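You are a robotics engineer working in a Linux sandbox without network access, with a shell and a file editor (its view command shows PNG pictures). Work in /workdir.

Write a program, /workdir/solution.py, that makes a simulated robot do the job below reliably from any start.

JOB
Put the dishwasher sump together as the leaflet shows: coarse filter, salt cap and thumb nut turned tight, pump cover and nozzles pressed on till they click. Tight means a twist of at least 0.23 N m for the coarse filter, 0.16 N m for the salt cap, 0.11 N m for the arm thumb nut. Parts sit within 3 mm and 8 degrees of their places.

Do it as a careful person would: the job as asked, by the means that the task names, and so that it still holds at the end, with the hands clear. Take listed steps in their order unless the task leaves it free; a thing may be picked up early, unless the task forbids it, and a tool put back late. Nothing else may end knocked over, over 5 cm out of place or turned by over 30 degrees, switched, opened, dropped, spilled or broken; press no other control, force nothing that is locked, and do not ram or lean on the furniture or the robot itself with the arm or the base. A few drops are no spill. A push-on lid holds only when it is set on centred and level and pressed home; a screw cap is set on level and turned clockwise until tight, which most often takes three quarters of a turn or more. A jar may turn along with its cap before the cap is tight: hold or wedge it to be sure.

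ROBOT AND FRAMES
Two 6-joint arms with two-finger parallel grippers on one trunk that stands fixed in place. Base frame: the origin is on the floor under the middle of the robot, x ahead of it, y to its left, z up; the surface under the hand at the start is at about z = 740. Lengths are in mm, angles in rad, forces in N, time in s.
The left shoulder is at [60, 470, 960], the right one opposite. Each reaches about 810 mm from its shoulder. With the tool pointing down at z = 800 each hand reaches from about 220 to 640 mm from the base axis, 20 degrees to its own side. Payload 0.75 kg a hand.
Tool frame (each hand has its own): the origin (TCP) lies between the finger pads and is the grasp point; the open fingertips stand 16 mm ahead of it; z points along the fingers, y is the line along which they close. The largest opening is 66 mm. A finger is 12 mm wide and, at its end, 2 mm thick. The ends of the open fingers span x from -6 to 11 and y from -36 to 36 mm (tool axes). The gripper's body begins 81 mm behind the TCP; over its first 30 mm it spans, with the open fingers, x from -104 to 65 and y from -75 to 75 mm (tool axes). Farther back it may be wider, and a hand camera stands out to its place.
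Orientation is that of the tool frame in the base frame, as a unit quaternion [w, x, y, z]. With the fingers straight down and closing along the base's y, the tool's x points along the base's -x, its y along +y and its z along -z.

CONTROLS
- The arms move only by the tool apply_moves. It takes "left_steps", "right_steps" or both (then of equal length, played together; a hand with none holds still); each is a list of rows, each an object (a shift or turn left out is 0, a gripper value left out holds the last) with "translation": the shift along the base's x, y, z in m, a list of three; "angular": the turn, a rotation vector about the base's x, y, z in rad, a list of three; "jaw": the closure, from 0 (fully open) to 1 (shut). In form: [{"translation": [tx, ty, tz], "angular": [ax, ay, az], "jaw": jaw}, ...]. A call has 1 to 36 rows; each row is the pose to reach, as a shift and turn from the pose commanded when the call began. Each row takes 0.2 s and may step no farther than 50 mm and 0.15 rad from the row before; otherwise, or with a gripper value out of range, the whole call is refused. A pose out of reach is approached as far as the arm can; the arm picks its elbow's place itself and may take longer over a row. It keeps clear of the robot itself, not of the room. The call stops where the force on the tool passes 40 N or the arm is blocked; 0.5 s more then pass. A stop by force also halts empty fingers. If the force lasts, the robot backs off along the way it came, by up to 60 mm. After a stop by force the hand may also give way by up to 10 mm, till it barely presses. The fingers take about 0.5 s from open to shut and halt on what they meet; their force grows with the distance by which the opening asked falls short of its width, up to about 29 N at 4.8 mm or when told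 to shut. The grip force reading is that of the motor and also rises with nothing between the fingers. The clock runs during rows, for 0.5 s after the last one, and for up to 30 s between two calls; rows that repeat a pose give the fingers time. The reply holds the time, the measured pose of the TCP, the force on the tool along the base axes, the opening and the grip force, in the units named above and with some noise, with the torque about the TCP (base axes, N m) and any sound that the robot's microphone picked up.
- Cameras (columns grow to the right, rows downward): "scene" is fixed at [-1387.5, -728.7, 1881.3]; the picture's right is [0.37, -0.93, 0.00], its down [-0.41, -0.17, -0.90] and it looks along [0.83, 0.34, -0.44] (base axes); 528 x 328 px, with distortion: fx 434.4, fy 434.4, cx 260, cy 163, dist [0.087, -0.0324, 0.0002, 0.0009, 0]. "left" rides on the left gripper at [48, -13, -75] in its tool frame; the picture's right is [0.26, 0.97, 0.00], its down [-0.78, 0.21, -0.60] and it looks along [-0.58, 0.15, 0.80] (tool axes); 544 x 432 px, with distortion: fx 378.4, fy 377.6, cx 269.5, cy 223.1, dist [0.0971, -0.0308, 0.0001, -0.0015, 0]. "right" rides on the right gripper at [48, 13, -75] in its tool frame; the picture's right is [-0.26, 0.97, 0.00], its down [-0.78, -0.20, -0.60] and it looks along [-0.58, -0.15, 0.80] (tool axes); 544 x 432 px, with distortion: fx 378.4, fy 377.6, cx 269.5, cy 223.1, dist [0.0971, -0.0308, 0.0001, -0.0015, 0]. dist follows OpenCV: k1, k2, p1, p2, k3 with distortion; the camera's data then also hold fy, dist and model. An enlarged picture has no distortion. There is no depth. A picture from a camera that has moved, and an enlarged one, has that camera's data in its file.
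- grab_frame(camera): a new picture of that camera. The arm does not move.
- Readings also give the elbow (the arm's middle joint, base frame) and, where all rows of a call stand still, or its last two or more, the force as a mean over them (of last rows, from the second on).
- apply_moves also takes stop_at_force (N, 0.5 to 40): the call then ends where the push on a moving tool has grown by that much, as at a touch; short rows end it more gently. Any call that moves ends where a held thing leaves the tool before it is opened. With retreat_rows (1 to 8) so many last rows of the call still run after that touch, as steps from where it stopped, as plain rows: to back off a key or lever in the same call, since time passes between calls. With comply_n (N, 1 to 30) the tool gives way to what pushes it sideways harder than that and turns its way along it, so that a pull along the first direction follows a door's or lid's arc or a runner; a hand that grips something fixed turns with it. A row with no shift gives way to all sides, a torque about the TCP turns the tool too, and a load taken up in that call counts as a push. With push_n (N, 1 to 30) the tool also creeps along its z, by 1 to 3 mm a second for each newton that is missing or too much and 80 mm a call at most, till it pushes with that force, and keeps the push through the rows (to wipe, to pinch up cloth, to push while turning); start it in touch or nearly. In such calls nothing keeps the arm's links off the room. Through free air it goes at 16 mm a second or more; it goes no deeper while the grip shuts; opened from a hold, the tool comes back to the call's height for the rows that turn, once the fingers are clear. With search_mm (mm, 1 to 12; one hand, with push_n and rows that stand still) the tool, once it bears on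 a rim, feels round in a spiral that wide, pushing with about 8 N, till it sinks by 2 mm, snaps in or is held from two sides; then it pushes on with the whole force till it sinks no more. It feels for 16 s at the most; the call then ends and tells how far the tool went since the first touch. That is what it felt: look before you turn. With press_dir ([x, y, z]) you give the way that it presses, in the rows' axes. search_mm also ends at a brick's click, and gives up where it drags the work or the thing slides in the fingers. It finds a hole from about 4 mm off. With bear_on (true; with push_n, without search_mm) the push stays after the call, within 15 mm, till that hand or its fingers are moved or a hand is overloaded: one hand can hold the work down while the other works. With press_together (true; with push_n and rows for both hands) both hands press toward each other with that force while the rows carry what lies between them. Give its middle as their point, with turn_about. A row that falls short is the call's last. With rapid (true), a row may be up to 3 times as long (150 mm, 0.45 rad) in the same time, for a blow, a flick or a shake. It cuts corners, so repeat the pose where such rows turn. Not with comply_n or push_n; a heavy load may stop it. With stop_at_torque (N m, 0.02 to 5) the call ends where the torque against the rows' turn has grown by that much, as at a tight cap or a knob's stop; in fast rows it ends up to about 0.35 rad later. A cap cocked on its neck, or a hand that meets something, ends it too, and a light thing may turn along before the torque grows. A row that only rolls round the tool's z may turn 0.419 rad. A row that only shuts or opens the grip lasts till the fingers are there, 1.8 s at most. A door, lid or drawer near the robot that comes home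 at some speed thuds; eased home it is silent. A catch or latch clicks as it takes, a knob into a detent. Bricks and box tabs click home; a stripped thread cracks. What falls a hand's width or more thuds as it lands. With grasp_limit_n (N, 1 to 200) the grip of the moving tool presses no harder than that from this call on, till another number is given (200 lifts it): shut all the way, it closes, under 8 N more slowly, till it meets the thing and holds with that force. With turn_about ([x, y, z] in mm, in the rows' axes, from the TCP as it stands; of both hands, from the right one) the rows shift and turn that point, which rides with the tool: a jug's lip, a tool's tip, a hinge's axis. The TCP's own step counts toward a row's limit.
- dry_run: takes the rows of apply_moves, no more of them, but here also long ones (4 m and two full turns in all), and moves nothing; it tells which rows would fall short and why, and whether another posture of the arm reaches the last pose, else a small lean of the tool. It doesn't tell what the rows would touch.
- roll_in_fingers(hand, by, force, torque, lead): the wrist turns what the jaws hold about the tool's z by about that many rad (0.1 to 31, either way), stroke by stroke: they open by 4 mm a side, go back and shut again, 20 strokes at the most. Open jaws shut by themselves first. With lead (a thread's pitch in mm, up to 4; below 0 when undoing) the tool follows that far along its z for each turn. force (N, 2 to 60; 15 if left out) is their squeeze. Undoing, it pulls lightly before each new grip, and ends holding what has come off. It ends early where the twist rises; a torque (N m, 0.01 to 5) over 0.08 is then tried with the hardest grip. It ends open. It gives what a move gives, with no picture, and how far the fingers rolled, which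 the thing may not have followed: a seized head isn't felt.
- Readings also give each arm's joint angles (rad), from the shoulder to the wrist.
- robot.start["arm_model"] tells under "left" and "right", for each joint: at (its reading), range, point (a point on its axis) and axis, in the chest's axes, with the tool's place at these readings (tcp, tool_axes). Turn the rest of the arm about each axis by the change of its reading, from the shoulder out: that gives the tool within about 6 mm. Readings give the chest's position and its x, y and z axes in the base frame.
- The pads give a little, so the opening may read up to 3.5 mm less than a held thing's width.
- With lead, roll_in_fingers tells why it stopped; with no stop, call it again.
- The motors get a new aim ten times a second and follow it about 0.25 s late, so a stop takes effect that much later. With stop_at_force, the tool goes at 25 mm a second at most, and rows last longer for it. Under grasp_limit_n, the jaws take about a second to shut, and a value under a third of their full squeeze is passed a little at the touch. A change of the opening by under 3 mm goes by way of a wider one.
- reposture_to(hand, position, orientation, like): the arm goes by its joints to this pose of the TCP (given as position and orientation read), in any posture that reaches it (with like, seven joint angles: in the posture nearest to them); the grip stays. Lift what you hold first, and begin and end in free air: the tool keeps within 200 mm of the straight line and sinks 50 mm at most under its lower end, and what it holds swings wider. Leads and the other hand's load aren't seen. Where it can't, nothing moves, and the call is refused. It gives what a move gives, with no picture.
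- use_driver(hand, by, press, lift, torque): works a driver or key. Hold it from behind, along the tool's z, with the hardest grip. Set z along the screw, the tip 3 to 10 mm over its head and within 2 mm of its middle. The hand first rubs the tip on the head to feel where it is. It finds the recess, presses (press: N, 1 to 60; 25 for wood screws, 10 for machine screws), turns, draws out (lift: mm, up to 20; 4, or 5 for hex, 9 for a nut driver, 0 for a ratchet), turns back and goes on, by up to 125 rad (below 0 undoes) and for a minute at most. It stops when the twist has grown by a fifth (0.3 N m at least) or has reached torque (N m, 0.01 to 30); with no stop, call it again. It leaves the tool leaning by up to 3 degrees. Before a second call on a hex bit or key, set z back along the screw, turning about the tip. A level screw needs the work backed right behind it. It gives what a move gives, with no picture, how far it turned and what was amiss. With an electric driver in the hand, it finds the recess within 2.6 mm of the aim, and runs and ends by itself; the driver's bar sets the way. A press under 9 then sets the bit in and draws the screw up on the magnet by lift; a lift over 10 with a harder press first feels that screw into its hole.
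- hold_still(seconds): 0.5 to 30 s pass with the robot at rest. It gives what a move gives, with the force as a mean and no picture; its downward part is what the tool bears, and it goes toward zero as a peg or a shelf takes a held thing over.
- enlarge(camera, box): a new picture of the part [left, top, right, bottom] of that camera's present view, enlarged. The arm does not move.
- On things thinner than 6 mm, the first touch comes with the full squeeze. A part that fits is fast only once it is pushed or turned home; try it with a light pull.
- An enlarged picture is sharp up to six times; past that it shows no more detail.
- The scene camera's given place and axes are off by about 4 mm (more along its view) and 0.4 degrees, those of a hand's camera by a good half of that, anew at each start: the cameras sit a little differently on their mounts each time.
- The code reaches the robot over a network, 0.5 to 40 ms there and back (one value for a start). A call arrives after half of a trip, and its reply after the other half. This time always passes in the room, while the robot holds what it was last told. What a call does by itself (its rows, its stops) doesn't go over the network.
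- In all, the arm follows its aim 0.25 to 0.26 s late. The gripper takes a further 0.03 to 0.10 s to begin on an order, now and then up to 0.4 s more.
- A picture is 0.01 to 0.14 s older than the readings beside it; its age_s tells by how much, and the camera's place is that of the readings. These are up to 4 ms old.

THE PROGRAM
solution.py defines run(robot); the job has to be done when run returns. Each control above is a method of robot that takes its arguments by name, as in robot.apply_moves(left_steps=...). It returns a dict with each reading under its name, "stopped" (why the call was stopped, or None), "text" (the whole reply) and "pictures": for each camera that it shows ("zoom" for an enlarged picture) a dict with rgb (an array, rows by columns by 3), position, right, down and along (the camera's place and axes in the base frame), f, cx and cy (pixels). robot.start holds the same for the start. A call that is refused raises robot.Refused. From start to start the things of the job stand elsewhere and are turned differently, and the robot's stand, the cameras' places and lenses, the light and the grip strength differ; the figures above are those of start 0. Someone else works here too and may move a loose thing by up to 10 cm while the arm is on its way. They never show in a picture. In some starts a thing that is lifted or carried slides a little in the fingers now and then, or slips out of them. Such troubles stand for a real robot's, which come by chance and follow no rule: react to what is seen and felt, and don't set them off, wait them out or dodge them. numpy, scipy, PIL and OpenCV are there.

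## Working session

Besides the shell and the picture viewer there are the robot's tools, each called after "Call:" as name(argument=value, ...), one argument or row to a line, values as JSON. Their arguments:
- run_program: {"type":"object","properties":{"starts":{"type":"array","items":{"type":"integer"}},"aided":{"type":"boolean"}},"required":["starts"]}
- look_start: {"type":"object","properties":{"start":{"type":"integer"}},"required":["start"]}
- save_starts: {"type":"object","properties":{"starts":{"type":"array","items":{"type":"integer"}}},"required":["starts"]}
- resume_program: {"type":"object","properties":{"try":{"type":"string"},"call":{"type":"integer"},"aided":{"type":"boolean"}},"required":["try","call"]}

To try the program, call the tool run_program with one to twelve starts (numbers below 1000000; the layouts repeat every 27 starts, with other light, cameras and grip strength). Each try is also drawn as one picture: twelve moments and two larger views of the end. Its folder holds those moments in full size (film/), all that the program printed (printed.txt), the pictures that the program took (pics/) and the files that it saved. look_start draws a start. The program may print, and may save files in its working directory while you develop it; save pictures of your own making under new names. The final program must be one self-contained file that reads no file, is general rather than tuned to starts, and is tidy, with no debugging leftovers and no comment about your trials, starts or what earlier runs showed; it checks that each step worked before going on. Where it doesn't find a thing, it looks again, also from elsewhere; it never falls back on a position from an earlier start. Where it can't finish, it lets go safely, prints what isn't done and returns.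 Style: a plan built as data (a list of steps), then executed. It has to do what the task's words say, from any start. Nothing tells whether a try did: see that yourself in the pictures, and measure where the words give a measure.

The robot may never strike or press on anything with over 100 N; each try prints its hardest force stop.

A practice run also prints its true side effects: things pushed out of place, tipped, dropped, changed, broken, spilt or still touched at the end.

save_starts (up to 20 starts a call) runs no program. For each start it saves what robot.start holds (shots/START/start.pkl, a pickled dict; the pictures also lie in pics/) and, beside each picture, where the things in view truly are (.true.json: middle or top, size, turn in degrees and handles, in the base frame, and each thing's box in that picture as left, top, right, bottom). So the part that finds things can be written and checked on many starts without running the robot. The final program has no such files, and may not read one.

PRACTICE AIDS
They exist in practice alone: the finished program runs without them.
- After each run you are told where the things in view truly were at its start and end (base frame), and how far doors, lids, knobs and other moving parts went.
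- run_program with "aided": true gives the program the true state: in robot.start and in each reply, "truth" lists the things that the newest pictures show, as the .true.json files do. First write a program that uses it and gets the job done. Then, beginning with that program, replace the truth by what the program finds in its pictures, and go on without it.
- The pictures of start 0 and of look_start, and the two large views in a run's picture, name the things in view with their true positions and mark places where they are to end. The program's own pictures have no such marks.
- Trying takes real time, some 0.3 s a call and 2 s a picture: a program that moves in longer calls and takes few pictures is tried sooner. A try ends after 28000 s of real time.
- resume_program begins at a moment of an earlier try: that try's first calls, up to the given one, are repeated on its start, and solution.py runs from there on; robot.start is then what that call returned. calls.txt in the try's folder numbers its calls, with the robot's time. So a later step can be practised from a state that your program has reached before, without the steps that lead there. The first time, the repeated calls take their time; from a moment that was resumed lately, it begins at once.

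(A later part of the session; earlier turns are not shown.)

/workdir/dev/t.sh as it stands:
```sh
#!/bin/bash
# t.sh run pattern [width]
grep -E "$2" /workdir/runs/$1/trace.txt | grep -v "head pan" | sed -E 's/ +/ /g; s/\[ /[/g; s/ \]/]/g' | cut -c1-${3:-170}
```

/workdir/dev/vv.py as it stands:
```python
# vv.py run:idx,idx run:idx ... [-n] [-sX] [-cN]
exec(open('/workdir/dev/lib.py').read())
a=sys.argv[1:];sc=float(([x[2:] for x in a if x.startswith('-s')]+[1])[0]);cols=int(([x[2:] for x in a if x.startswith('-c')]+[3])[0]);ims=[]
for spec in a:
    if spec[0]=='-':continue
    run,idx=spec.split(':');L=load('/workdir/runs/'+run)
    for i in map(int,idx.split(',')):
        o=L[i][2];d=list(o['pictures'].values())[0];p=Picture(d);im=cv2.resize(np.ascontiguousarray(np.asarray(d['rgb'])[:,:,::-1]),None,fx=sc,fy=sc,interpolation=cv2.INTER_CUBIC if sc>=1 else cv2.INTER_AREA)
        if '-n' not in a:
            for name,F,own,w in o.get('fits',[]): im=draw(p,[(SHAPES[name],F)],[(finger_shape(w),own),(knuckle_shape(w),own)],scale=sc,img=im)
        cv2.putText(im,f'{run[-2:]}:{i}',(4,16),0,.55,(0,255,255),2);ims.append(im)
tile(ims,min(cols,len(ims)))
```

```bash
cd /workdir; dev/t.sh 032_start2 "KEEP|route|seated|entered|TROUBLE|held|square|swing|truth spray|STOP|TEXT [^h]|TEXT heard" 150 | awk '/KEEP thumb/{f=1} f' | awk '/KEEP blue/{g=1} g' | cut -c1-130 | head -70; for s in 8 2; do dev/t.sh 032_start$s KEEP | tr -d '[]' | awk '{printf "%s %s, ",$1,$3}'; echo; done
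```

```text
[959] KEEP blue nozzle
[961] square angle -0.05
[961] truth spray arm [541.0, -71.0, 842.0] [833.0, 852.0] -94.00 0
[961] route blue nozzle right merit -13.00 tilt,way,yaw [30. -110. 70.] None
[973] held thing blue nozzle change [0.06 0.02 -0.04 -0.06 -0.3 -0.]
[986] entered thing blue nozzle entered True entry 7 clicked False off [-2.71 -1.35 -0.04 -0.6 -0.33 -0.42]
[993] seated thing blue nozzle free 0.79 off [-0.36 0.08 0.54 -4.27 -1.29 -0.05] home 0.79 felt True
[993] truth spray arm [541.0, -71.0, 842.0] [833.0, 852.0] -97.00 0
[993] KEEP blue nozzle
[995] square angle 2.11
[995] truth spray arm [541.0, -71.0, 842.0] [833.0, 852.0] -97.00 0
[995] route blue nozzle left merit -9.43 tilt,way,yaw [0. -40. -20.] [295. 15.]
[1008] held thing blue nozzle change [-0.19 0.08 0.31 -0.01 -0.18 -0.]
[1018] route blue nozzle right merit -2.32 tilt,way,yaw [9. 90. -130.] None
[1028] held thing blue nozzle change [0.1 0.07 -0.5 -0.06 0.02 -0.]
[1041] entered thing blue nozzle entered True entry 7 clicked False off [3.04 2.82 -0.9 0.06 -0.4 -0.22]
[1048] seated thing blue nozzle free 0.64 off [-0.11 0.48 0.07 -0.03 -0.07 -0.] home 0.64 felt True
[1048] truth spray arm [541.0, -70.0, 842.0] [833.0, 852.0] -94.00 0
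[1048] KEEP orange nozzle
[1050] square angle -0.33
[1050] truth spray arm [541.0, -70.0, 842.0] [833.0, 852.0] -94.00 0
[1050] route orange nozzle left merit -10.93 tilt,way,yaw [27. -30. -100.] None
[1062] held thing orange nozzle change [-0.08 0.08 0.38 0.01 -0.54 -0.]
[1074] entered thing orange nozzle entered True entry 7 clicked False off [1.29 -0.28 -4.11 0.72 0.46 0.34]
[1098] entered thing orange nozzle entered True entry 7 clicked False off [3.04 -1.8 0.63 -0.33 -0.45 0.2]
[1121] entered thing orange nozzle entered True entry 7 clicked False off [-0.08 -1.56 -3.04 -0.47 0.83 -0.48]
[1143] entered thing orange nozzle entered True entry 7 clicked False off [-0.3 0. -1.78 0.67 0.19 0.09]
[1166] entered thing orange nozzle entered True entry 7 clicked False off [-0.87 -0.54 -2.23 0.55 0.45 0.27]
[1190] entered thing orange nozzle entered True entry 7 clicked False off [1.2 -0.57 -2.81 0.6 -0.14 0.29]
[1211] entered thing orange nozzle entered True entry 7 clicked False off [0.88 1.54 -1.86 0.62 0.54 0.06]
[1234] entered thing orange nozzle entered True entry 7 clicked False off [-2.25 -2.73 -2.15 0.34 0.4 -0.64]
[1256] entered thing orange nozzle entered True entry 7 clicked False off [1.24 -0.59 -2.48 0.72 -0.29 -0.13]
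[1282] entered thing orange nozzle entered True entry 7 clicked False off [-1.09 -0.69 -1.34 0.4 0.33 0.33]
[1305] entered thing orange nozzle entered True entry 7 clicked False off [1.84 -1.49 -2. 0.4 -0.25 0.61]
[1328] entered thing orange nozzle entered True entry 7 clicked False off [1.61 1.27 -1.84 0.76 -0.64 0.39]
[1350] entered thing orange nozzle entered True entry 7 clicked False off [-2.15 -1.98 -0.89 0.2 0.42 0.]
[1373] entered thing orange nozzle entered True entry 7 clicked False off [1.52 -0.56 -2.63 1.05 -0.7 0.12]
[1381] TROUBLE what the orange nozzle does not go on
[1394] square angle -40.31
[1394] truth spray arm [541.0, -70.0, 842.0] [833.0, 852.0] -54.00 0
[1394] swing spray arm right merit -7.95 tilt,way,yaw [24. -25.78 0.] None
[1406] square angle 0.04
[1406] truth spray arm [540.0, -70.0, 842.0] [833.0, 852.0] -95.00 0
[1406] route orange nozzle left merit -11.05 tilt,way,yaw [27. 100. -230.] None
[1418] held thing orange nozzle change [-0.72 0.07 0.12 -0.03 -0.22 -0.]
[1433] entered thing orange nozzle entered True entry 7 clicked False off [-2.15 2.64 -0.53 0.08 -0.62 0.3]
[1456] entered thing orange nozzle entered True entry 7 clicked False off [-0.07 1.31 -4.29 -0.59 0.32 0.3]
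[1480] entered thing orange nozzle entered True entry 7 clicked False off [-0.24 1.66 -4.84 -0.01 0.33 0.22]
[1502] entered thing orange nozzle entered True entry 7 clicked False off [-0.32 0.2 -1.96 -0.43 0.8 0.5]
[1525] entered thing orange nozzle entered True entry 7 clicked False off [0.83 0.35 -2.64 -0.38 0.09 0.51]
[1548] entered thing orange nozzle entered True entry 7 clicked False off [-0.59 1.68 -3.92 0.35 0.57 0.54]
[1569] entered thing orange nozzle entered True entry 7 clicked False off [-0.21 0.76 -1.99 -0.52 -1.26 -0.14]
[1592] entered thing orange nozzle entered True entry 7 clicked False off [3.17 1. -2.25 0.22 -0.14 0.08]
[1614] entered thing orange nozzle entered True entry 7 clicked False off [-2.36 0.43 -1.15 -0.1 1.39 0.61]
[1637] entered thing orange nozzle entered True entry 7 clicked False off [0.39 -2.16 -1.06 -0.78 0.75 0.04]
[1661] entered thing orange nozzle entered True entry 7 clicked False off [2.05 3.03 -4.9 0.23 0.62 -0.17]
[1681] entered thing orange nozzle entered True entry 7 clicked False off [-2.49 -0.43 -2.42 -0.68 0.08 0.32]
[1701] entered thing orange nozzle entered True entry 7 clicked False off [2.43 -1.2 -2.1 -0.82 -0.18 -0.08]
[1724] entered thing orange nozzle entered True entry 7 clicked False off [-0.43 2.91 -3.04 0.19 1.06 0.49]
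[1732] TROUBLE what the orange nozzle does not go on
[1745] square angle -33.41
[1745] truth spray arm [541.0, -70.0, 842.0] [833.0, 852.0] -61.00 0
[1745] swing spray arm right merit -5.87 tilt,way,yaw [27. -25.78 0.] None
[1756] square angle -0.07
[1756] truth spray arm [540.0, -71.0, 842.0] [833.0, 852.0] -95.00 0
[1756] route orange nozzle left merit -8.49 tilt,way,yaw [27. 100. -230.] None
[1759] TROUBLE what the orange nozzle is not where it was
[1855] TROUBLE what the orange nozzle is not to be found
116 seal, 148 impeller, 194 flat, 224 pump, 253 fine, 283 salt, 444 bearing, 476 coarse, 585 spray, 615 thumb, 967 blue, 1002 blue, 1036 orange, 1068 orange, 
135 seal, 163 impeller, 191 flat, 223 pump, 254 fine, 303 salt, 446 bearing, 477 coarse, 574 spray, 607 thumb, 959 blue, 993 blue, 1048 orange, 
```

```bash
cd /workdir; dev/t.sh 032_start2 "." 150 | awk '/^\[1063\]/{f=1} /^\[1106\]/{f=0} f' | sed 's/clicked False//' | cut -c1-120; python3 dev/vv.py 032_start2:1064,1065,1084,1085,1106,1107 -s0.8
```

```text
[1063] travel left 871.01 miss [-0.36 -0.03 0.11]
[1064] sight left sump True 0.83 52 f 378 sur 6 [506.71 -56.6 0.06 0.08 -0.08 -94.48]
[1064] sight left spray arm True 0.68 219 f 378 sur 5 [9.9 33.98 92.96 0.21 1.3 -179.72]
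[1065] sight left orange nozzle True 0.73 421 f 1368 sur 1 [8.55 0.09 19.02 -39.52 -149.08 9.34]
[1066] lower miss [1.01 -0.41 -12.12]
[1067] lower miss [0.11 0.37 -3.94]
[1068] lower miss [0.93 -0.3 3.81]
[1069] lower miss [0.57 -0.19 3.98]
[1069] enter over 4.52 behind 0.00 force [-1.2 0.6 2.5] miss [0.57 -0.19]
[1070] enter over 3.25 behind 1.23 force [2. -0.6 3.1] miss [-0.82 -0.45]
[1071] enter over 0.05 behind 0.53 force [-2.8 3.4 0.4] miss [0.86 0.01]
[1072] enter over -1.01 behind 1.97 force [-3.7 3.9 1.6] miss [-0.13 0.02]
[1072] sink over 3.49 behind 0.00 force [-3.7 3.9 1.6] aside [0. 0.]
[1073] sink over 0.22 behind 0.23 force [-8.2 7.1 0.4] aside [0.58 -0.35]
[1074] sink over -3.09 behind 0.43 force [4. -4. 3.2] aside [1.12 -0.58]
[1074] entered thing orange nozzle entered True entry 7  off [1.29 -0.28 -4.11 0.72 0.46 0.34]
[1075] press  force [-8.5 8. 3.5] z 839.54
[1076] press  force [-4. 3.2 9.8] z 838.99
[1077] press  force [0.3 -0.1 10.9] z 838.82
[1078] press  force [7.8 -7.6 15.9] z 837.87
[1079] press  force [0.3 -0.9 14.8] z 836.98
[1080] press  force [13.6 -11.4 19.8] z 836.71
[1081] press  force [5.5 -5.5 21.1] z 836.54
[1083] travel left 884.77 miss [-0.6 0.17 -1.51]
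[1084] sight left sump True 0.72 57 f 378 sur 1 [506.79 -56.64 0.06 0.08 -0.09 -94.56]
[1084] sight left spray arm True 0.66 186 f 378 sur 1413 [9.89 33.95 92.87 -0.63 1.67 -171.57]
[1085] sight left orange nozzle True 0.77 426 f 1368 sur 280 [7.37 -0.06 18.33 -40.36 -150.58 6.91]
[1086] travel left 889.74 miss [-1. -0.43 -0.2]
[1087] sight left sump True 0.99 69 f 378 sur 2 [506.74 -56.74 0.06 0.08 -0.09 -94.61]
[1087] sight left spray arm True 0.69 187 f 378 sur 2 [9.93 34.01 92.83 -0.68 2.13 -171.48]
[1088] sight left orange nozzle True 0.75 427 f 1368 sur 0 [7.36 -0.07 18.33 -40.41 -150.7 6.74]
[1089] lower miss [1.81 -0.61 -12.01]
[1090] lower miss [-1.39 -0.19 -4.08]
[1091] lower miss [1.42 0.38 2.16]
[1092] lower miss [0.36 -0.17 3.38]
[1092] enter over 5.12 behind 0.00 force [3.8 -3.7 2.] miss [0.36 -0.17]
[1093] enter over 3.49 behind 0.88 force [3.7 -3. 3.4] miss [0.06 -0.07]
[1094] enter over 1.08 behind 0.96 force [-10.1 10.4 0.3] miss [0.54 -0.89]
[1095] enter over -0.06 behind 2.33 force [-2.9 2.5 2.5] miss [-0.3 -0.54]
[1095] sink over 4.44 behind 0.00 force [-2.9 2.5 2.5] aside [0. 0.]
[1096] sink over 2.81 behind 2.81 force [-9.2 9.5 1.7] aside [0.89 -1.09]
[1097] sink over 1.47 behind 4.97 force [4.1 -4.3 6.3] aside [1.85 -1.91]
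[1098] sink over 1.69 behind 8.69 force [1.7 -1.5 5.2] aside [2.51 -2.65]
[1098] entered thing orange nozzle entered True entry 7  off [3.04 -1.8 0.63 -0.33 -0.45 0.2]
[1099] press  force [-5.2 4.9 7.8] z 845.41
[1100] press  force [1.6 -1.1 12.5] z 844.32
[1101] press  force [7.8 -7.7 15.3] z 843.88
[1102] press  force [1.9 -1.9 13.5] z 837.64
[1103] press  force [0.7 -1.8 15.6] z 837.25
[1104] press  force [-1.5 1.1 17.7] z 837.32
[1105] press  force [5.1 -5.8 23.8] z 837.14
[1107] travel left 886.05 miss [-0.52 0.05 0.07]
[1108] sight left sump True 0.94 66 f 378 sur 0 [506.78 -56.74 0.05 0.08 -0.08 -94.62]
[1108] sight left spray arm True 0.55 198 f 378 sur 231 [9.35 33.92 92.87 0.72 2.25 -168.76]
[1109] sight left orange nozzle False 0.23 403 f 1368 sur 0 [7.35 -0.08 18.32 -40.41 -150.7 6.74]
[1110] travel left 889.02 miss [-0.93 -0.05 -1.46]
[1111] sight left sump True 0.92 62 f 378 sur 0 [506.71 -56.65 0.05 0.08 -0.09 -94.62]
[1111] sight left spray arm True 0.72 190 f 378 sur 12 [9.76 33.87 92.73 -0.19 2.71 -168.25]
[1112] sight left orange nozzle False 0.26 406 f 1368 sur 0 [7.35 -0.07 18.32 -40.41 -150.7 6.74]
[1113] lower miss [0.73 -1.86 -9.06]
[1114] lower miss [-0.15 0.15 -3.01]
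[1115] lower miss [-0.21 -0.25 0.24]
[1115] enter over 8.26 behind 0.00 force [-1.8 1.5 1.6] miss [-0.21 -0.25]
[1116] enter over 5.61 behind -0.15 force [1.7 -2.1 3.2] miss [0.38 -0.05]
[1117] enter over 1.66 behind -1.60 force [-9.2 10.5 -0.5] miss [1.36 -1.1]
[1118] enter over 0.38 behind -0.38 force [2.4 -3. 2.9] miss [-0.98 0.93]
[1119] enter over -0.91 behind 0.83 force [1.6 -1.6 2.5] miss [-0.47 0.44]
[1119] sink over 3.59 behind 0.00 force [1.6 -1.6 2.5] aside [0. 0.]
[1120] sink over 0.95 behind 0.95 force [0.8 0.1 3.] aside [-0.61 0.54]
[1121] sink over -2.05 behind 1.45 force [0.5 -0.6 4.7] aside [-0.64 0.19]
[1121] entered thing orange nozzle entered True entry 7  off [-0.08 -1.56 -3.04 -0.47 0.83 -0.48]
[1122] press  force [-3.8 3.8 4.8] z 838.54
[1123] press  force [2.3 -2.7 9.1] z 837.69
[1124] press  force [0. -0.8 10.1] z 837.53
[1125] press  force [-2.1 1. 12.8] z 837.33
[1126] press  force [3.5 -4.7 16.] z 837.22
[1127] press  force [8.6 -10. 22.1] z 837.03
[1128] press  force [12.5 -14. 23.8] z 836.75
[1130] travel left 883.71 miss [-0.65 0.8 0.09]
[1131] sight left sump True 0.92 60 f 378 sur 0 [506.74 -56.69 0.05 0.08 -0.08 -94.64]
[1131] sight left spray arm True 0.72 191 f 378 sur 110 [9.68 34.26 92.67 -0.38 2.93 -165.73]
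[1132] sight left orange nozzle False 0.26 404 f 1368 sur 0 [7.35 -0.07 18.32 -40.41 -150.7 6.74]
[1133] travel left 889.99 miss [-0.23 -0.85 0.95]
[1134] sight left sump True 0.94 67 f 378 sur 1 [506.8 -56.75 0.05 0.08 -0.08 -94.65]
[1134] sight left spray arm True 0.74 201 f 378 sur 0 [9.7 34.39 92.64 -0.47 3.13 -165.65]
[1135] sight left orange nozzle False 0.26 400 f 1368 sur 0 [7.35 -0.07 18.32 -40.41 -150.7 6.74]
[1136] lower miss [2.01 0.47 -13.04]
[1137] lower miss [0.51 0.45 -4.08]
[1138] lower miss [-0.26 -0.47 -0.53]
[1138] enter over 9.03 behind 0.00 force [1.7 -2.3 2.9] miss [-0.26 -0.47]
[1139] enter over 5.30 behind -1.23 force [-0.9 0.7 2.4] miss [0.37 -0.68]
[1140] enter over 2.77 behind -1.26 force [-5. 5. 0.6] miss [0.94 0.06]
[1141] enter over 0.70 behind -0.83 force [-0.6 0.3 3.] miss [-0.45 -0.56]
[1142] enter over -2.11 behind -1.14 force [-6.6 7.5 0.7] miss [0.74 -0.14]
[1142] sink over 2.39 behind 0.00 force [-6.6 7.5 0.7] aside [0. 0.]
[1143] sink over -0.79 behind 0.32 force [-8.3 10. 0.7] aside [-0.27 -1.15]
[1143] entered thing orange nozzle entered True entry 7  off [-0.3 0. -1.78 0.67 0.19 0.09]
[1144] press  force [0.2 -1.3 3.5] z 840.16
[1145] press  force [-6.1 5.4 5.] z 838.21
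[1146] press  force [-4.1 3.5 7.6] z 837.74
[1147] press  force [0.5 -0.5 11.3] z 837.67
[1148] press  force [8.1 -11.4 17.2] z 837.46
[1149] press  force [-0.8 -0.1 16.4] z 837.25
[1150] press  force [5.6 -7.3 20.7] z 837.15
[1152] travel left 884.85 miss [-0.44 0.56 -0.15]
[1153] sight left sump True 0.97 67 f 378 sur 0 [506.8 -56.73 0.05 0.08 -0.08 -94.64]
[1153] sight left spray arm True 0.77 193 f 378 sur 172 [9.64 34.28 92.52 -0.63 3.2 -162.97]
[1154] sight left orange nozzle False 0.25 399 f 1368 sur 0 [7.35 -0.07 18.32 -40.41 -150.7 6.74]
[1155] travel left 889.91 miss [-0.1 -0.63 -0.44]
[1156] sight left sump True 0.92 73 f 378 sur 0 [506.77 -56.73 0.05 0.08 -0.08 -94.68]
[1156] sight left spray arm True 0.76 201 f 378 sur 0 [9.67 34.27 92.44 -0.63 3.25 -162.92]
[1157] sight left orange nozzle False 0.21 398 f 1368 sur 0 [7.35 -0.07 18.32 -40.41 -150.7 6.74]
[1158] lower miss [-1.03 -0.28 -12.12]
[1159] lower miss [1.19 -0.23 -1.99]
[1160] lower miss [0.29 0.04 0.76]
[1160] enter over 7.74 behind 0.00 force [2.2 -2.7 2.1] miss [0.29 0.04]
[1161] enter over 5.31 behind 0.07 force [-8.2 9.9 -0.3] miss [0.84 -0.43]
[1162] enter over 3.80 behind 1.06 force [0.6 -1.1 2.7] miss [-0.35 0.61]
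[1163] enter over 2.21 behind 1.97 force [-1.3 2.9 1.8] miss [-0.3 0.18]
[1164] enter over -0.28 behind 1.98 force [-3.9 4.9 1.1] miss [-0.2 -0.33]
[1164] sink over 4.22 behind 0.00 force [-3.9 4.9 1.1] aside [0. 0.]
[1165] sink over 1.57 behind 1.57 force [0.2 0.2 3.3] aside [-0.07 -0.2]
[1166] sink over -1.27 behind 2.23 force [1.3 -2.1 2.6] aside [0.32 -0.65]
[1166] entered thing orange nozzle entered True entry 7  off [-0.87 -0.54 -2.23 0.55 0.45 0.27]
[1167] press  force [0.6 -2.3 3.9] z 839.24
[1168] press  force [1.2 -3.7 6.1] z 838.29
[1169] press  force [7.7 -9.1 11.8] z 837.89
[1170] press  force [3.8 -4.3 13.2] z 837.71
[1171] press  force [5.6 -7.3 17.6] z 837.52
[1172] press  force [8.4 -10.4 20.4] z 837.03
[1173] press  force [5. -7.1 18.1] z 837.41
[1175] travel left 887.20 miss [-0.65 -0.37 -0.89]
[1176] sight left sump True 0.96 74 f 378 sur 0 [506.78 -56.72 0.05 0.08 -0.08 -94.72]
[1176] sight left spray arm True 0.74 195 f 378 sur 292 [9.65 34.35 92.42 -0.81 3.18 -159.37]
[1177] sight left orange nozzle False 0.26 399 f 1368 sur 0 [7.35 -0.07 18.32 -40.41 -150.7 6.74]
[1178] travel left 889.20 miss [0. -0.3 -0.47]
[1179] sight left sump True 0.91 81 f 378 sur 0 [506.8 -56.7 0.05 0.09 -0.08 -94.72]
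[1179] sight left spray arm True 0.75 204 f 378 sur 0 [9.66 34.37 92.4 -0.77 3.19 -159.4]
[1180] sight left orange nozzle False 0.21 406 f 1368 sur 0 [7.35 -0.07 18.32 -40.41 -150.7 6.74]
[1181] lower miss [2.25 0.06 -12.91]
[1182] lower miss [1.34 -1.76 -0.84]
[1183] lower miss [0.45 -0.28 -0.13]
[1183] enter over 8.63 behind 0.00 force [-3.9 2.9 1.8] miss [0.45 -0.28]
[1184] enter over 8.63 behind 2.50 force [-0.2 0.6 2.8] miss [-0.58 -0.21]
[1185] enter over 4.17 behind 0.54 force [-9.4 11.1 -0.7] miss [0.47 -0.07]
[1186] enter over 2.58 behind 1.45 force [-8.2 10.9 -0.9] miss [0.51 0.38]
[1187] enter over 0.82 behind 2.19 force [2.9 -3.2 3.1] miss [-0.37 0.19]
[1188] enter over -0.91 behind 2.96 force [-2.1 2.2 1.8] miss [0.19 -0.03]
[1188] sink over 3.59 behind 0.00 force [-2.1 2.2 1.8] aside [0. 0.]
[1189] sink over 0.49 behind 0.49 force [1.8 -2.4 2.4] aside [0.17 0.04]
[1190] sink over -1.76 behind 1.74 force [-0.5 0.7 2.9] aside [0.45 0.26]
[1190] entered thing orange nozzle entered True entry 7  off [1.2 -0.57 -2.81 0.6 -0.14 0.29]
[1191] press  force [-1.3 1.5 4.4] z 839.10
[1192] press  force [4.1 -3.4 10.7] z 837.94
[1193] press  force [0.8 -0.7 11.3] z 837.75
[1194] press  force [-2. 2.9 11.5] z 837.71
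[1195] press  force [2.1 -2.4 16.4] z 837.69
[1196] press  force [11.9 -14.1 20.7] z 837.51
[1197] press  force [13.5 -16.3 23.1] z 837.32
[1199] travel left 883.96 miss [0.53 0.04 -1.23]
[1200] sight left sump True 0.93 81 f 378 sur 0 [506.85 -56.66 0.05 0.09 -0.08 -94.73]
[1200] sight left spray arm True 0.76 201 f 378 sur 4 [9.67 34.42 92.37 -0.76 3.19 -159.14]
[1201] sight left orange nozzle False 0.22 399 f 1368 sur 0 [7.35 -0.07 18.32 -40.41 -150.7 6.74]
[1202] lower miss [-0.97 0.48 -11.58]
[1203] lower miss [0.61 -1.3 0.22]
[1204] lower miss [1.41 -0.1 1.76]
[1205] lower miss [-0.19 -0.43 1.33]
[1205] enter over 7.17 behind 0.00 force [-7.3 7.8 0.5] miss [-0.19 -0.43]
[1206] enter over 5.19 behind 0.52 force [-7. 7.7 0.8] miss [-0.74 0.4]
[1207] enter over 4.17 behind 2.00 force [-1.7 2.3 2.5] miss [-0.2 0.82]
[1208] enter over 2.21 behind 2.55 force [0.4 -1.2 2.2] miss [0.05 0.45]
[1209] enter over -0.32 behind 2.51 force [-0.1 0.6 2.2] miss [-0.06 -0.4]
[1209] sink over 4.18 behind 0.00 force [-0.1 0.6 2.2] aside [0. 0.]
[1210] sink over 1.16 behind 1.16 force [-6.1 5.9 1.1] aside [0.4 1.09]
[1211] sink over -0.81 behind 2.69 force [3. -3.9 4.7] aside [1.06 -0.01]
[1211] entered thing orange nozzle entered True entry 7  off [0.88 1.54 -1.86 0.62 0.54 0.06]
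[1212] press  force [-1.6 2.6 5.1] z 840.88
[1213] press  force [1.7 -3.6 5.8] z 839.49
[1214] press  force [5.4 -8.2 10.2] z 838.14
[1215] press  force [-1.5 -1. 9.7] z 837.83
[1216] press  force [3. -4.2 13.9] z 837.85
[1217] press  force [6.4 -10.8 17.7] z 837.56
[1218] press  force [10.8 -12.9 22.7] z 837.44
[1220] travel left 886.60 miss [0.39 0.47 -0.96]
[1221] sight left sump True 0.88 81 f 378 sur 0 [506.84 -56.68 0.05 0.09 -0.08 -94.71]
[1221] sight left spray arm True 0.77 194 f 378 sur 201 [9.68 34.45 92.31 -0.73 3.13 -156.33]
[1222] sight left orange nozzle False 0.25 385 f 1368 sur 0 [7.35 -0.07 18.32 -40.41 -150.7 6.74]
[1223] travel left 888.69 miss [-0.33 -0.17 -1.08]
[1224] sight left sump True 1.00 79 f 378 sur 0 [506.81 -56.65 0.05 0.09 -0.08 -94.68]
[1224] sight left spray arm True 0.71 203 f 378 sur 0 [9.69 34.46 92.3 -0.72 2.99 -156.39]
[1225] sight left orange nozzle False 0.33 358 f 1368 sur 0 [7.35 -0.07 18.32 -40.41 -150.7 6.74]
[1226] lower miss [-0.18 -2.88 -12.26]
[1227] lower miss [-0.42 -0.91 -1.78]
[1228] lower miss [0.58 0.27 0.44]
[1228] enter over 8.06 behind 0.00 force [-3.9 5.2 1.4] miss [0.58 0.27]
[1229] enter over 4.78 behind -0.78 force [-4.6 5.4 0.9] miss [0.01 -0.58]
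[1230] enter over 3.39 behind 0.33 force [-2.8 1.4 2.3] miss [0.87 0.16]
[1231] enter over 1.60 behind 1.04 force [-1.6 1.5 1.8] miss [-0.45 -0.23]
[1232] enter over -1.79 behind 0.16 force [-0.9 1.7 2.7] miss [0.43 -0.41]
[1232] sink over 2.71 behind 0.00 force [-0.9 1.7 2.7] aside [0. 0.]
[1233] sink over 1.42 behind 2.21 force [-1. 0.6 2.4] aside [-0.55 -1.35]
[1234] sink over -1.26 behind 3.03 force [-1.3 0.1 3.1] aside [-0.14 -1.21]
[1234] entered thing orange nozzle entered True entry 7  off [-2.25 -2.73 -2.15 0.34 0.4 -0.64]
[1235] press  force [2.2 -2.9 6.2] z 838.64
[1236] press  force [0.1 0.8 7.1] z 838.12
[1237] press  force [0.3 0.1 8.5] z 838.00
[1238] press  force [2.3 -2.1 13.6] z 837.74
[1239] press  force [3. -5. 15.6] z 837.39
[1240] press  force [7.8 -9.6 20.4] z 837.31
[1241] press  force [7.2 -8.3 23.] z 837.21
[1243] travel left 883.96 miss [-0.83 -0.25 -0.91]
[1244] sight left sump True 0.90 79 f 378 sur 0 [506.8 -56.67 0.05 0.09 -0.08 -94.66]
[1244] sight left spray arm True 0.75 201 f 378 sur 344 [9.7 34.48 92.31 -0.87 2.77 -152.63]
[1245] sight left orange nozzle False 0.22 415 f 1368 sur 0 [7.35 -0.07 18.32 -40.41 -150.7 6.74]
[1246] travel left 889.10 miss [0.48 -1.02 1.76]
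[1247] sight left sump True 0.90 96 f 378 sur 0 [506.74 -56.69 0.05 0.09 -0.08 -94.65]
[1247] sight left spray arm True 0.76 212 f 378 sur 0 [9.66 34.5 92.27 -0.92 2.88 -152.61]
[1248] sight left orange nozzle False 0.25 409 f 1368 sur 0 [7.34 -0.08 18.32 -40.41 -150.7 6.74]
[1248] lower miss [1.45 2.24 -15.7]
[1249] lower miss [0.75 0.59 -5.41]
[1250] lower miss [-0.86 0.34 -3.26]
[1251] lower miss [-0.16 -0.25 -0.5]
[1251] enter over 9.00 behind 0.00 force [1.6 -2.4 3.4] miss [-0.16 -0.25]
[1252] enter over 6.10 behind -0.39 force [1.7 -2.3 3.4] miss [-0.08 -0.52]
[1253] enter over 2.07 behind -1.92 force [-1.5 3.7 0.7] miss [0.63 -0.88]
[1254] enter over -1.20 behind -2.70 force [1.1 -1. 2.4] miss [0.66 0.98]
[1254] sink over 3.30 behind 0.00 force [1.1 -1. 2.4] aside [0. 0.]
[1255] sink over 0.81 behind 1.01 force [1. -2.3 3.3] aside [0.21 -0.22]
[1256] sink over -1.43 behind 2.27 force [-1.1 1.9 2.4] aside [-0.25 -0.14]
[1256] entered thing orange nozzle entered True entry 7  off [1.24 -0.59 -2.48 0.72 -0.29 -0.13]
< truncated lines 231-648 >
... 10.6] z 837.28
[1619] press  force [4.7 -6. 13.4] z 837.32
[1620] press  force [5.5 -8.6 16.4] z 837.04
[1621] press  force [1.3 -4.4 16.2] z 836.93
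[1623] travel left 886.15 miss [-0.88 0.4 -1.07]
[1624] sight left sump True 0.90 82 f 378 sur 0 [506.7 -56.4 0.04 0.11 -0.09 -94.64]
[1624] sight left spray arm True 0.74 198 f 378 sur 340 [9.66 34.67 92.12 -0.88 2.99 -155.09]
[1625] sight left orange nozzle False 0.29 357 f 1368 sur 0 [8.73 0.04 18.55 123.23 -103. -29.51]
[1626] travel left 889.57 miss [-1.49 0.25 0.46]
[1627] sight left sump True 0.92 86 f 378 sur 1 [506.65 -56.41 0.04 0.12 -0.09 -94.61]
[1627] sight left spray arm True 0.73 210 f 378 sur 0 [9.66 34.65 92.1 -0.89 2.92 -155.18]
[1628] sight left orange nozzle False 0.22 377 f 1368 sur 0 [8.73 0.04 18.55 123.23 -103. -29.51]
[1629] lower miss [0.03 1.2 -14.07]
[1630] lower miss [-1.24 0.44 -4.37]
[1631] lower miss [0.21 0.38 0.24]
[1631] enter over 8.26 behind 0.00 force [1.3 -2.6 1.9] miss [0.21 0.38]
[1632] enter over 6.16 behind 0.40 force [-4.1 5. 1.5] miss [0.37 -0.23]
[1633] enter over 4.11 behind 0.85 force [-1.6 1.1 2.4] miss [0.48 -0.42]
[1634] enter over 2.99 behind 2.23 force [1.3 -1.6 3.5] miss [-0.65 -0.42]
[1635] enter over -2.40 behind -0.66 force [-7.8 9.2 -0.1] miss [1.08 -0.2]
[1635] sink over 2.10 behind 0.00 force [-7.8 9.2 -0.1] aside [0. 0.]
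[1636] sink over 1.29 behind 2.69 force [-3. 3.2 1.4] aside [0.38 -0.34]
[1637] sink over -0.13 behind 4.77 force [-2.6 3.2 4.6] aside [1.36 -0.41]
[1637] entered thing orange nozzle entered True entry 7  off [0.39 -2.16 -1.06 -0.78 0.75 0.04]
[1638] press  force [0.3 -0.8 6.1] z 841.34
[1639] press  force [-1.6 2.4 9.2] z 840.66
[1640] press  force [1.2 -2.2 8.9] z 839.49
[1641] press  force [4.6 -6.2 11.3] z 837.40
[1642] press  force [1.7 -3.3 11.4] z 837.16
[1643] press  force [6.9 -9.2 16.5] z 836.89
[1644] press  force [11.8 -14.2 20.6] z 836.76
[1646] travel left 883.86 miss [-1.59 0.22 -1.85]
[1647] sight left sump True 0.93 80 f 378 sur 0 [506.62 -56.44 0.04 0.12 -0.09 -94.58]
[1647] sight left spray arm True 0.68 212 f 378 sur 539 [9.54 34.68 92.09 -0.96 2.74 -150.43]
[1648] sight left orange nozzle False 0.23 409 f 1368 sur 0 [8.72 0.04 18.55 123.23 -103. -29.51]
[1649] travel left 888.98 miss [-0.69 -1.46 0.04]
[1650] sight left sump True 0.91 93 f 378 sur 2 [506.62 -56.33 0.04 0.12 -0.09 -94.54]
[1650] sight left spray arm True 0.75 222 f 378 sur 0 [9.48 34.65 92.08 -0.99 2.73 -150.49]
[1651] sight left orange nozzle False 0.29 333 f 1368 sur 0 [8.73 0.04 18.55 123.23 -103. -29.51]
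[1652] lower miss [1.79 -0.7 -10.98]
[1653] lower miss [-0.14 -0.32 -4.19]
[1654] lower miss [0.2 0.42 -1.05]
[1655] lower miss [-0.41 0.36 0.6]
[1655] enter over 7.90 behind 0.00 force [2.2 -2.5 2.4] miss [-0.41 0.36]
[1656] enter over 4.79 behind -0.61 force [2.2 -2.3 3.] miss [0.79 -0.81]
[1657] enter over 1.31 behind -1.59 force [-5.6 7.5 0.2] miss [1.45 -0.47]
[1658] enter over -1.73 behind -2.13 force [-7.6 10.4 1.1] miss [0.47 0.03]
[1658] sink over 2.77 behind 0.00 force [-7.6 10.4 1.1] aside [0. 0.]
[1659] sink over 1.69 behind 2.42 force [-0.8 0.5 3.5] aside [0.8 -0.93]
[1660] sink over 0.05 behind 4.28 force [0.9 -1. 3.2] aside [1.87 -1.26]
[1661] sink over -3.90 behind 3.83 force [-3.5 6. 4.2] aside [1.45 -0.76]
[1661] entered thing orange nozzle entered True entry 7  off [2.05 3.03 -4.9 0.23 0.62 -0.17]
[1662] press  force [2.4 -3.6 6.4] z 837.97
[1663] press  force [0. 0.6 7.4] z 837.48
[1664] press  force [-2.9 4.2 10.] z 837.30
[1665] press  force [-0.3 2.6 13.4] z 837.21
[1666] press  force [1.1 -1.4 16.3] z 837.01
[1667] press  force [6.5 -7.9 19.5] z 836.79
[1668] press  force [10.2 -12.1 24.7] z 836.57
[1670] travel left 884.06 miss [-0.94 -0.52 -1.25]
[1671] sight left sump True 0.87 92 f 378 sur 2 [506.72 -56.28 0.04 0.12 -0.09 -94.51]
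[1671] sight left spray arm True 0.71 214 f 378 sur 29 [9.63 34.63 92.13 -1.24 2.59 -149.4]
[1672] sight left orange nozzle False 0.28 365 f 1368 sur 0 [8.73 0.04 18.55 123.23 -103. -29.51]
[1673] lower miss [0.7 0.05 -10.05]
[1674] lower miss [0.27 0.35 -1.94]
[1675] lower miss [-0.19 -0.36 0.83]
[1675] enter over 7.67 behind 0.00 force [-2.3 2.5 1.5] miss [-0.19 -0.36]
[1676] enter over 4.89 behind -0.28 force [-7.1 6.8 2.1] miss [0.5 -0.58]
[1677] enter over 2.83 behind 0.17 force [-6.2 8.4 0.] miss [-0.11 0.01]
[1678] enter over 2.44 behind 2.28 force [0.2 -1. 2.5] miss [-0.68 0.5]
[1679] enter over -0.74 behind 1.59 force [-2.7 2.8 1.9] miss [-0.09 -0.48]
[1679] sink over 3.76 behind 0.00 force [-2.7 2.8 1.9] aside [0. 0.]
[1680] sink over 0.06 behind 0.06 force [-0.6 1.5 3.2] aside [-0.22 0.24]
[1681] sink over -1.35 behind 2.15 force [-1. 0.7 4.2] aside [-0.15 -0.36]
[1681] entered thing orange nozzle entered True entry 7  off [-2.49 -0.43 -2.42 -0.68 0.08 0.32]
[1682] press  force [0.2 -0.8 5.] z 840.63
[1683] press  force [4.2 -4.3 8.5] z 840.05
[1684] press  force [-0.2 -0.4 9.9] z 839.87
[1685] press  force [4.3 -6.5 14.5] z 839.78
[1686] press  force [9.2 -11.3 16.9] z 838.95
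[1687] press  force [6.2 -9. 19.1] z 836.42
[1688] press  force [10.4 -14.4 23.] z 836.22
[1690] travel left 884.16 miss [-2.39 0.38 -2.67]
[1691] sight left sump True 0.85 100 f 378 sur 1 [506.64 -56.29 0.04 0.12 -0.09 -94.5]
[1691] sight left spray arm True 0.74 217 f 378 sur 11 [9.52 34.52 92.07 -1.12 2.45 -148.68]
[1692] sight left orange nozzle False 0.15 419 f 1368 sur 0 [8.73 0.04 18.55 123.23 -103. -29.51]
[1693] lower miss [-0.87 -2.2 -10.96]
[1694] lower miss [-1.04 -0.26 -4.5]
[1695] lower miss [0.71 0.48 2.68]
[1696] lower miss [0.05 0.43 2.49]
[1696] enter over 6.01 behind 0.00 force [-0.7 0.5 1.3] miss [0.05 0.43]
[1697] enter over 4.16 behind 0.65 force [-1.8 2.8 1.3] miss [0.31 -0.16]
[1698] enter over 1.98 behind 0.97 force [2.1 -2.4 3.3] miss [0.32 -0.2]
[1699] enter over 0.03 behind 1.52 force [-1.7 2.9 1.1] miss [-0.23 -0.83]
[1700] enter over -0.12 behind 3.87 force [0.3 -0.9 3.2] miss [-0.29 0.44]
[1700] sink over 4.38 behind 0.00 force [0.3 -0.9 3.2] aside [0. 0.]
[1701] sink over -1.20 behind -1.20 force [0.9 -1.6 3.] aside [-0.13 -0.02]
[1701] entered thing orange nozzle entered True entry 7  off [2.43 -1.2 -2.1 -0.82 -0.18 -0.08]
[1702] press  force [1.8 -2.5 4.] z 838.58
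[1703] press  force [1.8 -2.4 8.9] z 837.18
[1704] press  force [2.3 -2.3 10.5] z 836.98
[1705] press  force [9. -11.5 13.9] z 836.83
[1706] press  force [0. 1.6 12.5] z 836.65
[1707] press  force [8.8 -10.8 18.8] z 836.45
[1708] press  force [-1.3 2.4 17.2] z 836.80
[1710] travel left 886.27 miss [-1.07 0.4 -0.65]
[1711] sight left sump True 0.86 92 f 378 sur 0 [506.6 -56.25 0.04 0.12 -0.09 -94.5]
[1711] sight left spray arm True 0.77 207 f 378 sur 61 [9.59 34.59 92.09 -1.25 2.31 -146.92]
[1712] sight left orange nozzle False 0.14 415 f 1368 sur 0 [8.73 0.04 18.55 123.23 -103. -29.51]
[1713] travel left 890.26 miss [-0.88 -1.19 -0.61]
[1714] sight left sump True 0.90 97 f 378 sur 1 [506.66 -56.32 0.04 0.12 -0.09 -94.51]
[1714] sight left spray arm True 0.73 221 f 378 sur 0 [9.62 34.7 92.12 -1.28 2.37 -146.87]
[1715] sight left orange nozzle False 0.19 369 f 1368 sur 0 [8.73 0.04 18.55 123.23 -103. -29.51]
[1716] lower miss [3.79 0.52 -11.97]
[1717] lower miss [-0.1 0.05 -4.51]
[1718] lower miss [0.14 0.02 -0.99]
[1718] enter over 9.49 behind 0.00 force [-1.4 1.7 2.5] miss [0.14 0.02]
[1719] enter over 6.41 behind -0.58 force [-3.1 4.5 1.8] miss [0.59 -0.15]
[1720] enter over 3.92 behind -0.57 force [-2.5 3.8 1.6] miss [0.09 -0.81]
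[1721] enter over 2.54 behind 0.55 force [-1.1 1.8 2.5] miss [0.06 0.98]
[1722] enter over -0.16 behind 0.35 force [-2.3 3.4 2.] miss [-0.37 0.54]
[1722] sink over 4.34 behind 0.00 force [-2.3 3.4 2.] aside [0. 0.]
[1723] sink over 1.45 behind 1.45 force [1.5 -1.7 3.1] aside [0.56 0.42]
[1724] sink over -1.97 behind 1.53 force [0.3 1.1 3.1] aside [0.14 0.49]
[1724] entered thing orange nozzle entered True entry 7  off [-0.43 2.91 -3.04 0.19 1.06 0.49]
[1725] press  force [1.1 -0.3 4.3] z 838.41
[1726] press  force [-1.9 1.8 6.8] z 837.72
[1727] press  force [-0.6 2. 9.6] z 837.26
[1728] press  force [3.2 -2.5 15.8] z 836.90
[1729] press  force [0.5 0.3 13.6] z 837.01
[1730] press  force [-0.9 2.6 15.5] z 836.81
[1731] press  force [5. -6.2 22.1] z 836.51
[1732] TROUBLE what the orange nozzle does not go on
[1734] travel left 776.49 miss [-1.19 -0.2 -1.7]
[1735] sight left orange nozzle False 0.14 412 f 1368 sur 0 [8.73 0.04 18.55 123.23 -103. -29.51]
[1736] lower miss [1.59 -0.03 -7.4]
[1737] lower miss [0.1 -1.13 -0.88]
[1737] enter over 5.08 behind 0.00 force [-2.5 2.6 2.2] miss [0.1 -1.13]
[1738] enter over 2.47 behind -0.10 force [-1.9 3.2 2.4] miss [1.79 -0.6]
[1739] enter over 1.92 behind 1.84 force [0.8 -1.5 3.2] miss [-0.86 -0.26]
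[1740] enter over -0.87 behind 1.55 force [0.9 -1.1 2.2] miss [0.18 0.03]
[1744] travel left 785.70 miss [-0.28 -0.9 0.15]
[1745] sight left sump True 0.93 87 f 378 sur 2 [506.58 -56.31 0.04 0.12 -0.09 -94.52]
[1745] sight left spray arm True 0.67 144 f 378 sur 0 [9.65 34.61 92.1 -0.91 2.57 -146.59]
[1745] square angle -33.41
[1745] truth dishwasher sump [508.0, -57.0, 798.0] [740.0, 857.0] -95.00 0
[1745] truth spray arm [541.0, -70.0, 842.0] [833.0, 852.0] -61.00 0
[1745] swing spray arm right merit -5.87 tilt,way,yaw [27. -25.78 0.] None
[1746] travel left 957.26 miss [-0.37 0.11 0.65]
[1747] travel right 889.96 miss [-1.95 0.24 -0.23]
[1747] lower miss [1.94 -0.11 -22.13]
[1748] lower miss [-0.38 -0.64 -7.27]
[1749] lower miss [0.68 0.49 0.29]
[1750] shut hand right thing spray arm width 37.10 expected 36 miss [0.68 0.49 0.29]
[1755] travel right 893.36 miss [-0.53 1.12 -0.09]
[1756] sight right sump True 0.83 69 f 378 sur 0 [506.51 -56.28 0.04 0.12 -0.09 -94.54]
[1756] sight right spray arm True 0.69 186 f 378 sur 0 [9.79 34.3 92.06 -0.07 0.12 -179.95]
[1756] square angle -0.07
[1756] truth dishwasher sump [508.0, -57.0, 798.0] [740.0, 857.0] -95.00 0
[1756] truth spray arm [540.0, -71.0, 842.0] [833.0, 852.0] -95.00 0
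[1756] route orange nozzle left merit -8.49 tilt,way,yaw [27. 100. -230.] None
[1757] travel right 969.65 miss [0.21 1.34 -0.26]
[1758] travel left 794.30 miss [0.05 -1.14 0.36]
[1759] sight left orange nozzle False 0.23 350 f 1509 sur 0 [339.63 -13.58 0. -0. -0. -159.43]
[1759] TROUBLE what the orange nozzle is not where it was
[1760] travel left 794.84 miss [-0.91 0.04 1.54]
[1762] travel left 1011.70 miss [0.5 -0.26 -0.69]
[1764] travel left 1011.07 miss [-0.98 -1.05 -0.23]
[1767] travel left 1022.32 miss [-1.04 0.07 0.62]
[1768] travel right 1056.82 miss [-1.79 0.57 1.93]
[1770] travel right 1011.07 miss [0.08 0.38 1.06]
[1772] travel right 1012.17 miss [-0.46 1.9 -1.18]
[1774] travel right 998.60 miss [-0.73 -0.15 -1.58]
[1776] travel right 997.31 miss [-0.36 0.8 0.61]
[1777] travel left 799.20 miss [-0.56 -1.23 0.15]
[1778] candidate thing orange nozzle at [336. 4. 740.] score 0.51 share 0.30 colour [221.82 122.94 46.74] gap 0.61
[1778] sight left orange nozzle False 0.30 394 f 1510 sur 0 [336. 4. 0.41 0. 0. 0.]
[1779] travel left 799.14 miss [-0.69 0.53 -1.47]
[1780] candidate thing orange nozzle at [384. 92. 740.] score 0.09 share 0.06 colour [173.07 154.93 116.82] gap 1.96
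[1780] sight left orange nozzle False 0.06 331 f 1509 sur 0 [384. 92. 0.41 0. 0. 0.]
[1781] travel left 797.56 miss [-0.52 0. -1.08]
[1782] candidate thing orange nozzle at [338. 118. 740.] score 0.08 share 0.06 colour [176.87 141.15 94.32] gap 1.44
[1782] sight left orange nozzle False 0.06 309 f 1510 sur 0 [338. 118. 0.41 0. 0. 0.]
[1783] travel left 798.02 miss [-0.26 -0.56 1.68]
[1785] travel left 1011.70 miss [0.86 -0.75 -0.45]
[1787] travel left 1011.14 miss [-0.92 -1.02 -0.99]
[1790] travel left 1021.16 miss [-0.74 -0.31 -0.01]
[1792] travel left 1025.18 miss [-1.82 -0.33 0.63]
[1794] travel left 1025.65 miss [0.25 -1.19 -0.35]
[1796] travel left 1031.54 miss [-0.93 0.35 0.29]
[1798] travel left 1114.11 miss [-0.38 0.18 -0.87]
[1800] travel left 1023.47 miss [-0.4 0.96 0.51]
[1802] travel left 1023.78 miss [0.42 0.27 -0.3]
[1804] travel left 1026.81 miss [-0.79 -0.56 -0.26]
[1806] travel left 1028.57 miss [0.28 -0.5 -0.88]
[1808] travel left 1020.09 miss [0.66 0.35 0.22]
[1810] travel left 999.91 miss [-0.03 0.72 -0.25]
[1812] travel left 999.55 miss [0.41 -1.5 0.43]
[1813] travel right 1056.82 miss [-1.29 0.71 0.66]
[1815] travel right 1011.07 miss [-0.01 0.45 -0.31]
[1817] travel right 1011.05 miss [-0.04 2.49 -2.58]
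[1820] travel right 1019.73 miss [0.21 0.3 -0.65]
[1822] travel right 1024.29 miss [-1.38 0.31 0.61]
[1824] travel right 1024.80 miss [0.48 -0.47 0.45]
[1826] travel right 1029.90 miss [-0.35 -0.68 -0.4]
[1828] travel right 1113.20 miss [-1.2 -0.26 -0.31]
[1830] travel right 1023.75 miss [-0.2 0.92 1.71]
[1832] travel right 1025.42 miss [-0.92 0.34 -0.2]
[1834] travel right 1027.93 miss [-0.87 1.35 0.19]
[1836] travel right 1028.36 miss [-0.18 0.28 -1.39]
[1838] travel right 1020.38 miss [0.4 -1.54 -0.71]
[1840] travel right 998.60 miss [-1.37 -0.98 0.48]
[1842] travel right 999.13 miss [0.03 0.27 1.53]
[1843] travel left 799.20 miss [0.53 0.04 0.34]
[1844] candidate thing orange nozzle at [336. 4. 740.] score 0.46 share 0.27 colour [241.99 133.28 50.31] gap 0.53
[1844] sight left orange nozzle False 0.27 397 f 1521 sur 0 [336. 4. 0.41 0. 0. 0.]
[1845] travel left 799.36 miss [-0.32 0.19 1.57]
[1846] travel right 825.97 miss [0.26 -0.13 0.67]
[1847] candidate thing orange nozzle at [312. -480. 740.] score 0.34 share 0.24 colour [208.52 162.79 94.43] gap 1.16
[1847] sight right orange nozzle False 0.24 389 f 1831 sur 0 [312. -480. 0.41 0. 0. 0.]
[1848] travel right 825.97 miss [1.2 1.09 0.59]
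[1849] candidate thing orange nozzle at [312. -410. 740.] score 0.30 share 0.23 colour [199.12 156.19 89.47] gap 1.11
[1849] sight right orange nozzle False 0.23 385 f 1831 sur 0 [312. -410. 0.41 0. 0. 0.]
[1850] travel right 825.97 miss [0.91 2.04 0.56]
[1851] candidate thing orange nozzle at [316. -356. 740.] score 0.20 share 0.20 colour [167.54 129.75 75.2] gap 1.13
[1851] sight right orange nozzle False 0.20 378 f 1831 sur 0 [316. -356. 0.41 0. 0. 0.]
[1852] travel right 825.97 miss [0.31 0.9 0.24]
[1853] candidate thing orange nozzle at [314. -424. 740.] score 0.19 share 0.20 colour [159.44 123.37 70.29] gap 1.16
[1853] sight right orange nozzle False 0.20 392 f 1829 sur 0 [314. -424. 0.41 0. 0. 0.]
[1854] travel right 825.93 miss [0.75 2.34 0.96]
[1855] candidate thing orange nozzle at [312. -342. 740.] score 0.18 share 0.23 colour [237.67 188.47 110.32] gap 1.40
[1855] sight right orange nozzle False 0.23 389 f 1831 sur 0 [312. -342. 0.41 0. 0. 0.]
[1855] TROUBLE what the orange nozzle is not to be found
[1856] travel right 826.90 miss [-0.42 0.97 0.02]Traceback (most recent call last):
  File "/workdir/dev/vv.py", line 8, in <module>
    o=L[i][2];d=list(o['pictures'].values())[0];p=Picture(d);im=cv2.resize(np.ascontiguousarray(np.asarray(d['rgb'])[:,:,::-1]),None,fx=sc,fy=sc,interpolation=cv2.INTER_CUBIC if sc>=1 else cv2.INTER_AREA)
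                ~~~~~~~~~~~~~~~~~~~~~~~~~~~~^^^
IndexError: list index out of range
```

```bash
cd /workdir; python3 dev/vv.py 032_start2:1064,1065,1084,1085,1108,1109 -s0.8 && echo ok
```

```text
ok
```

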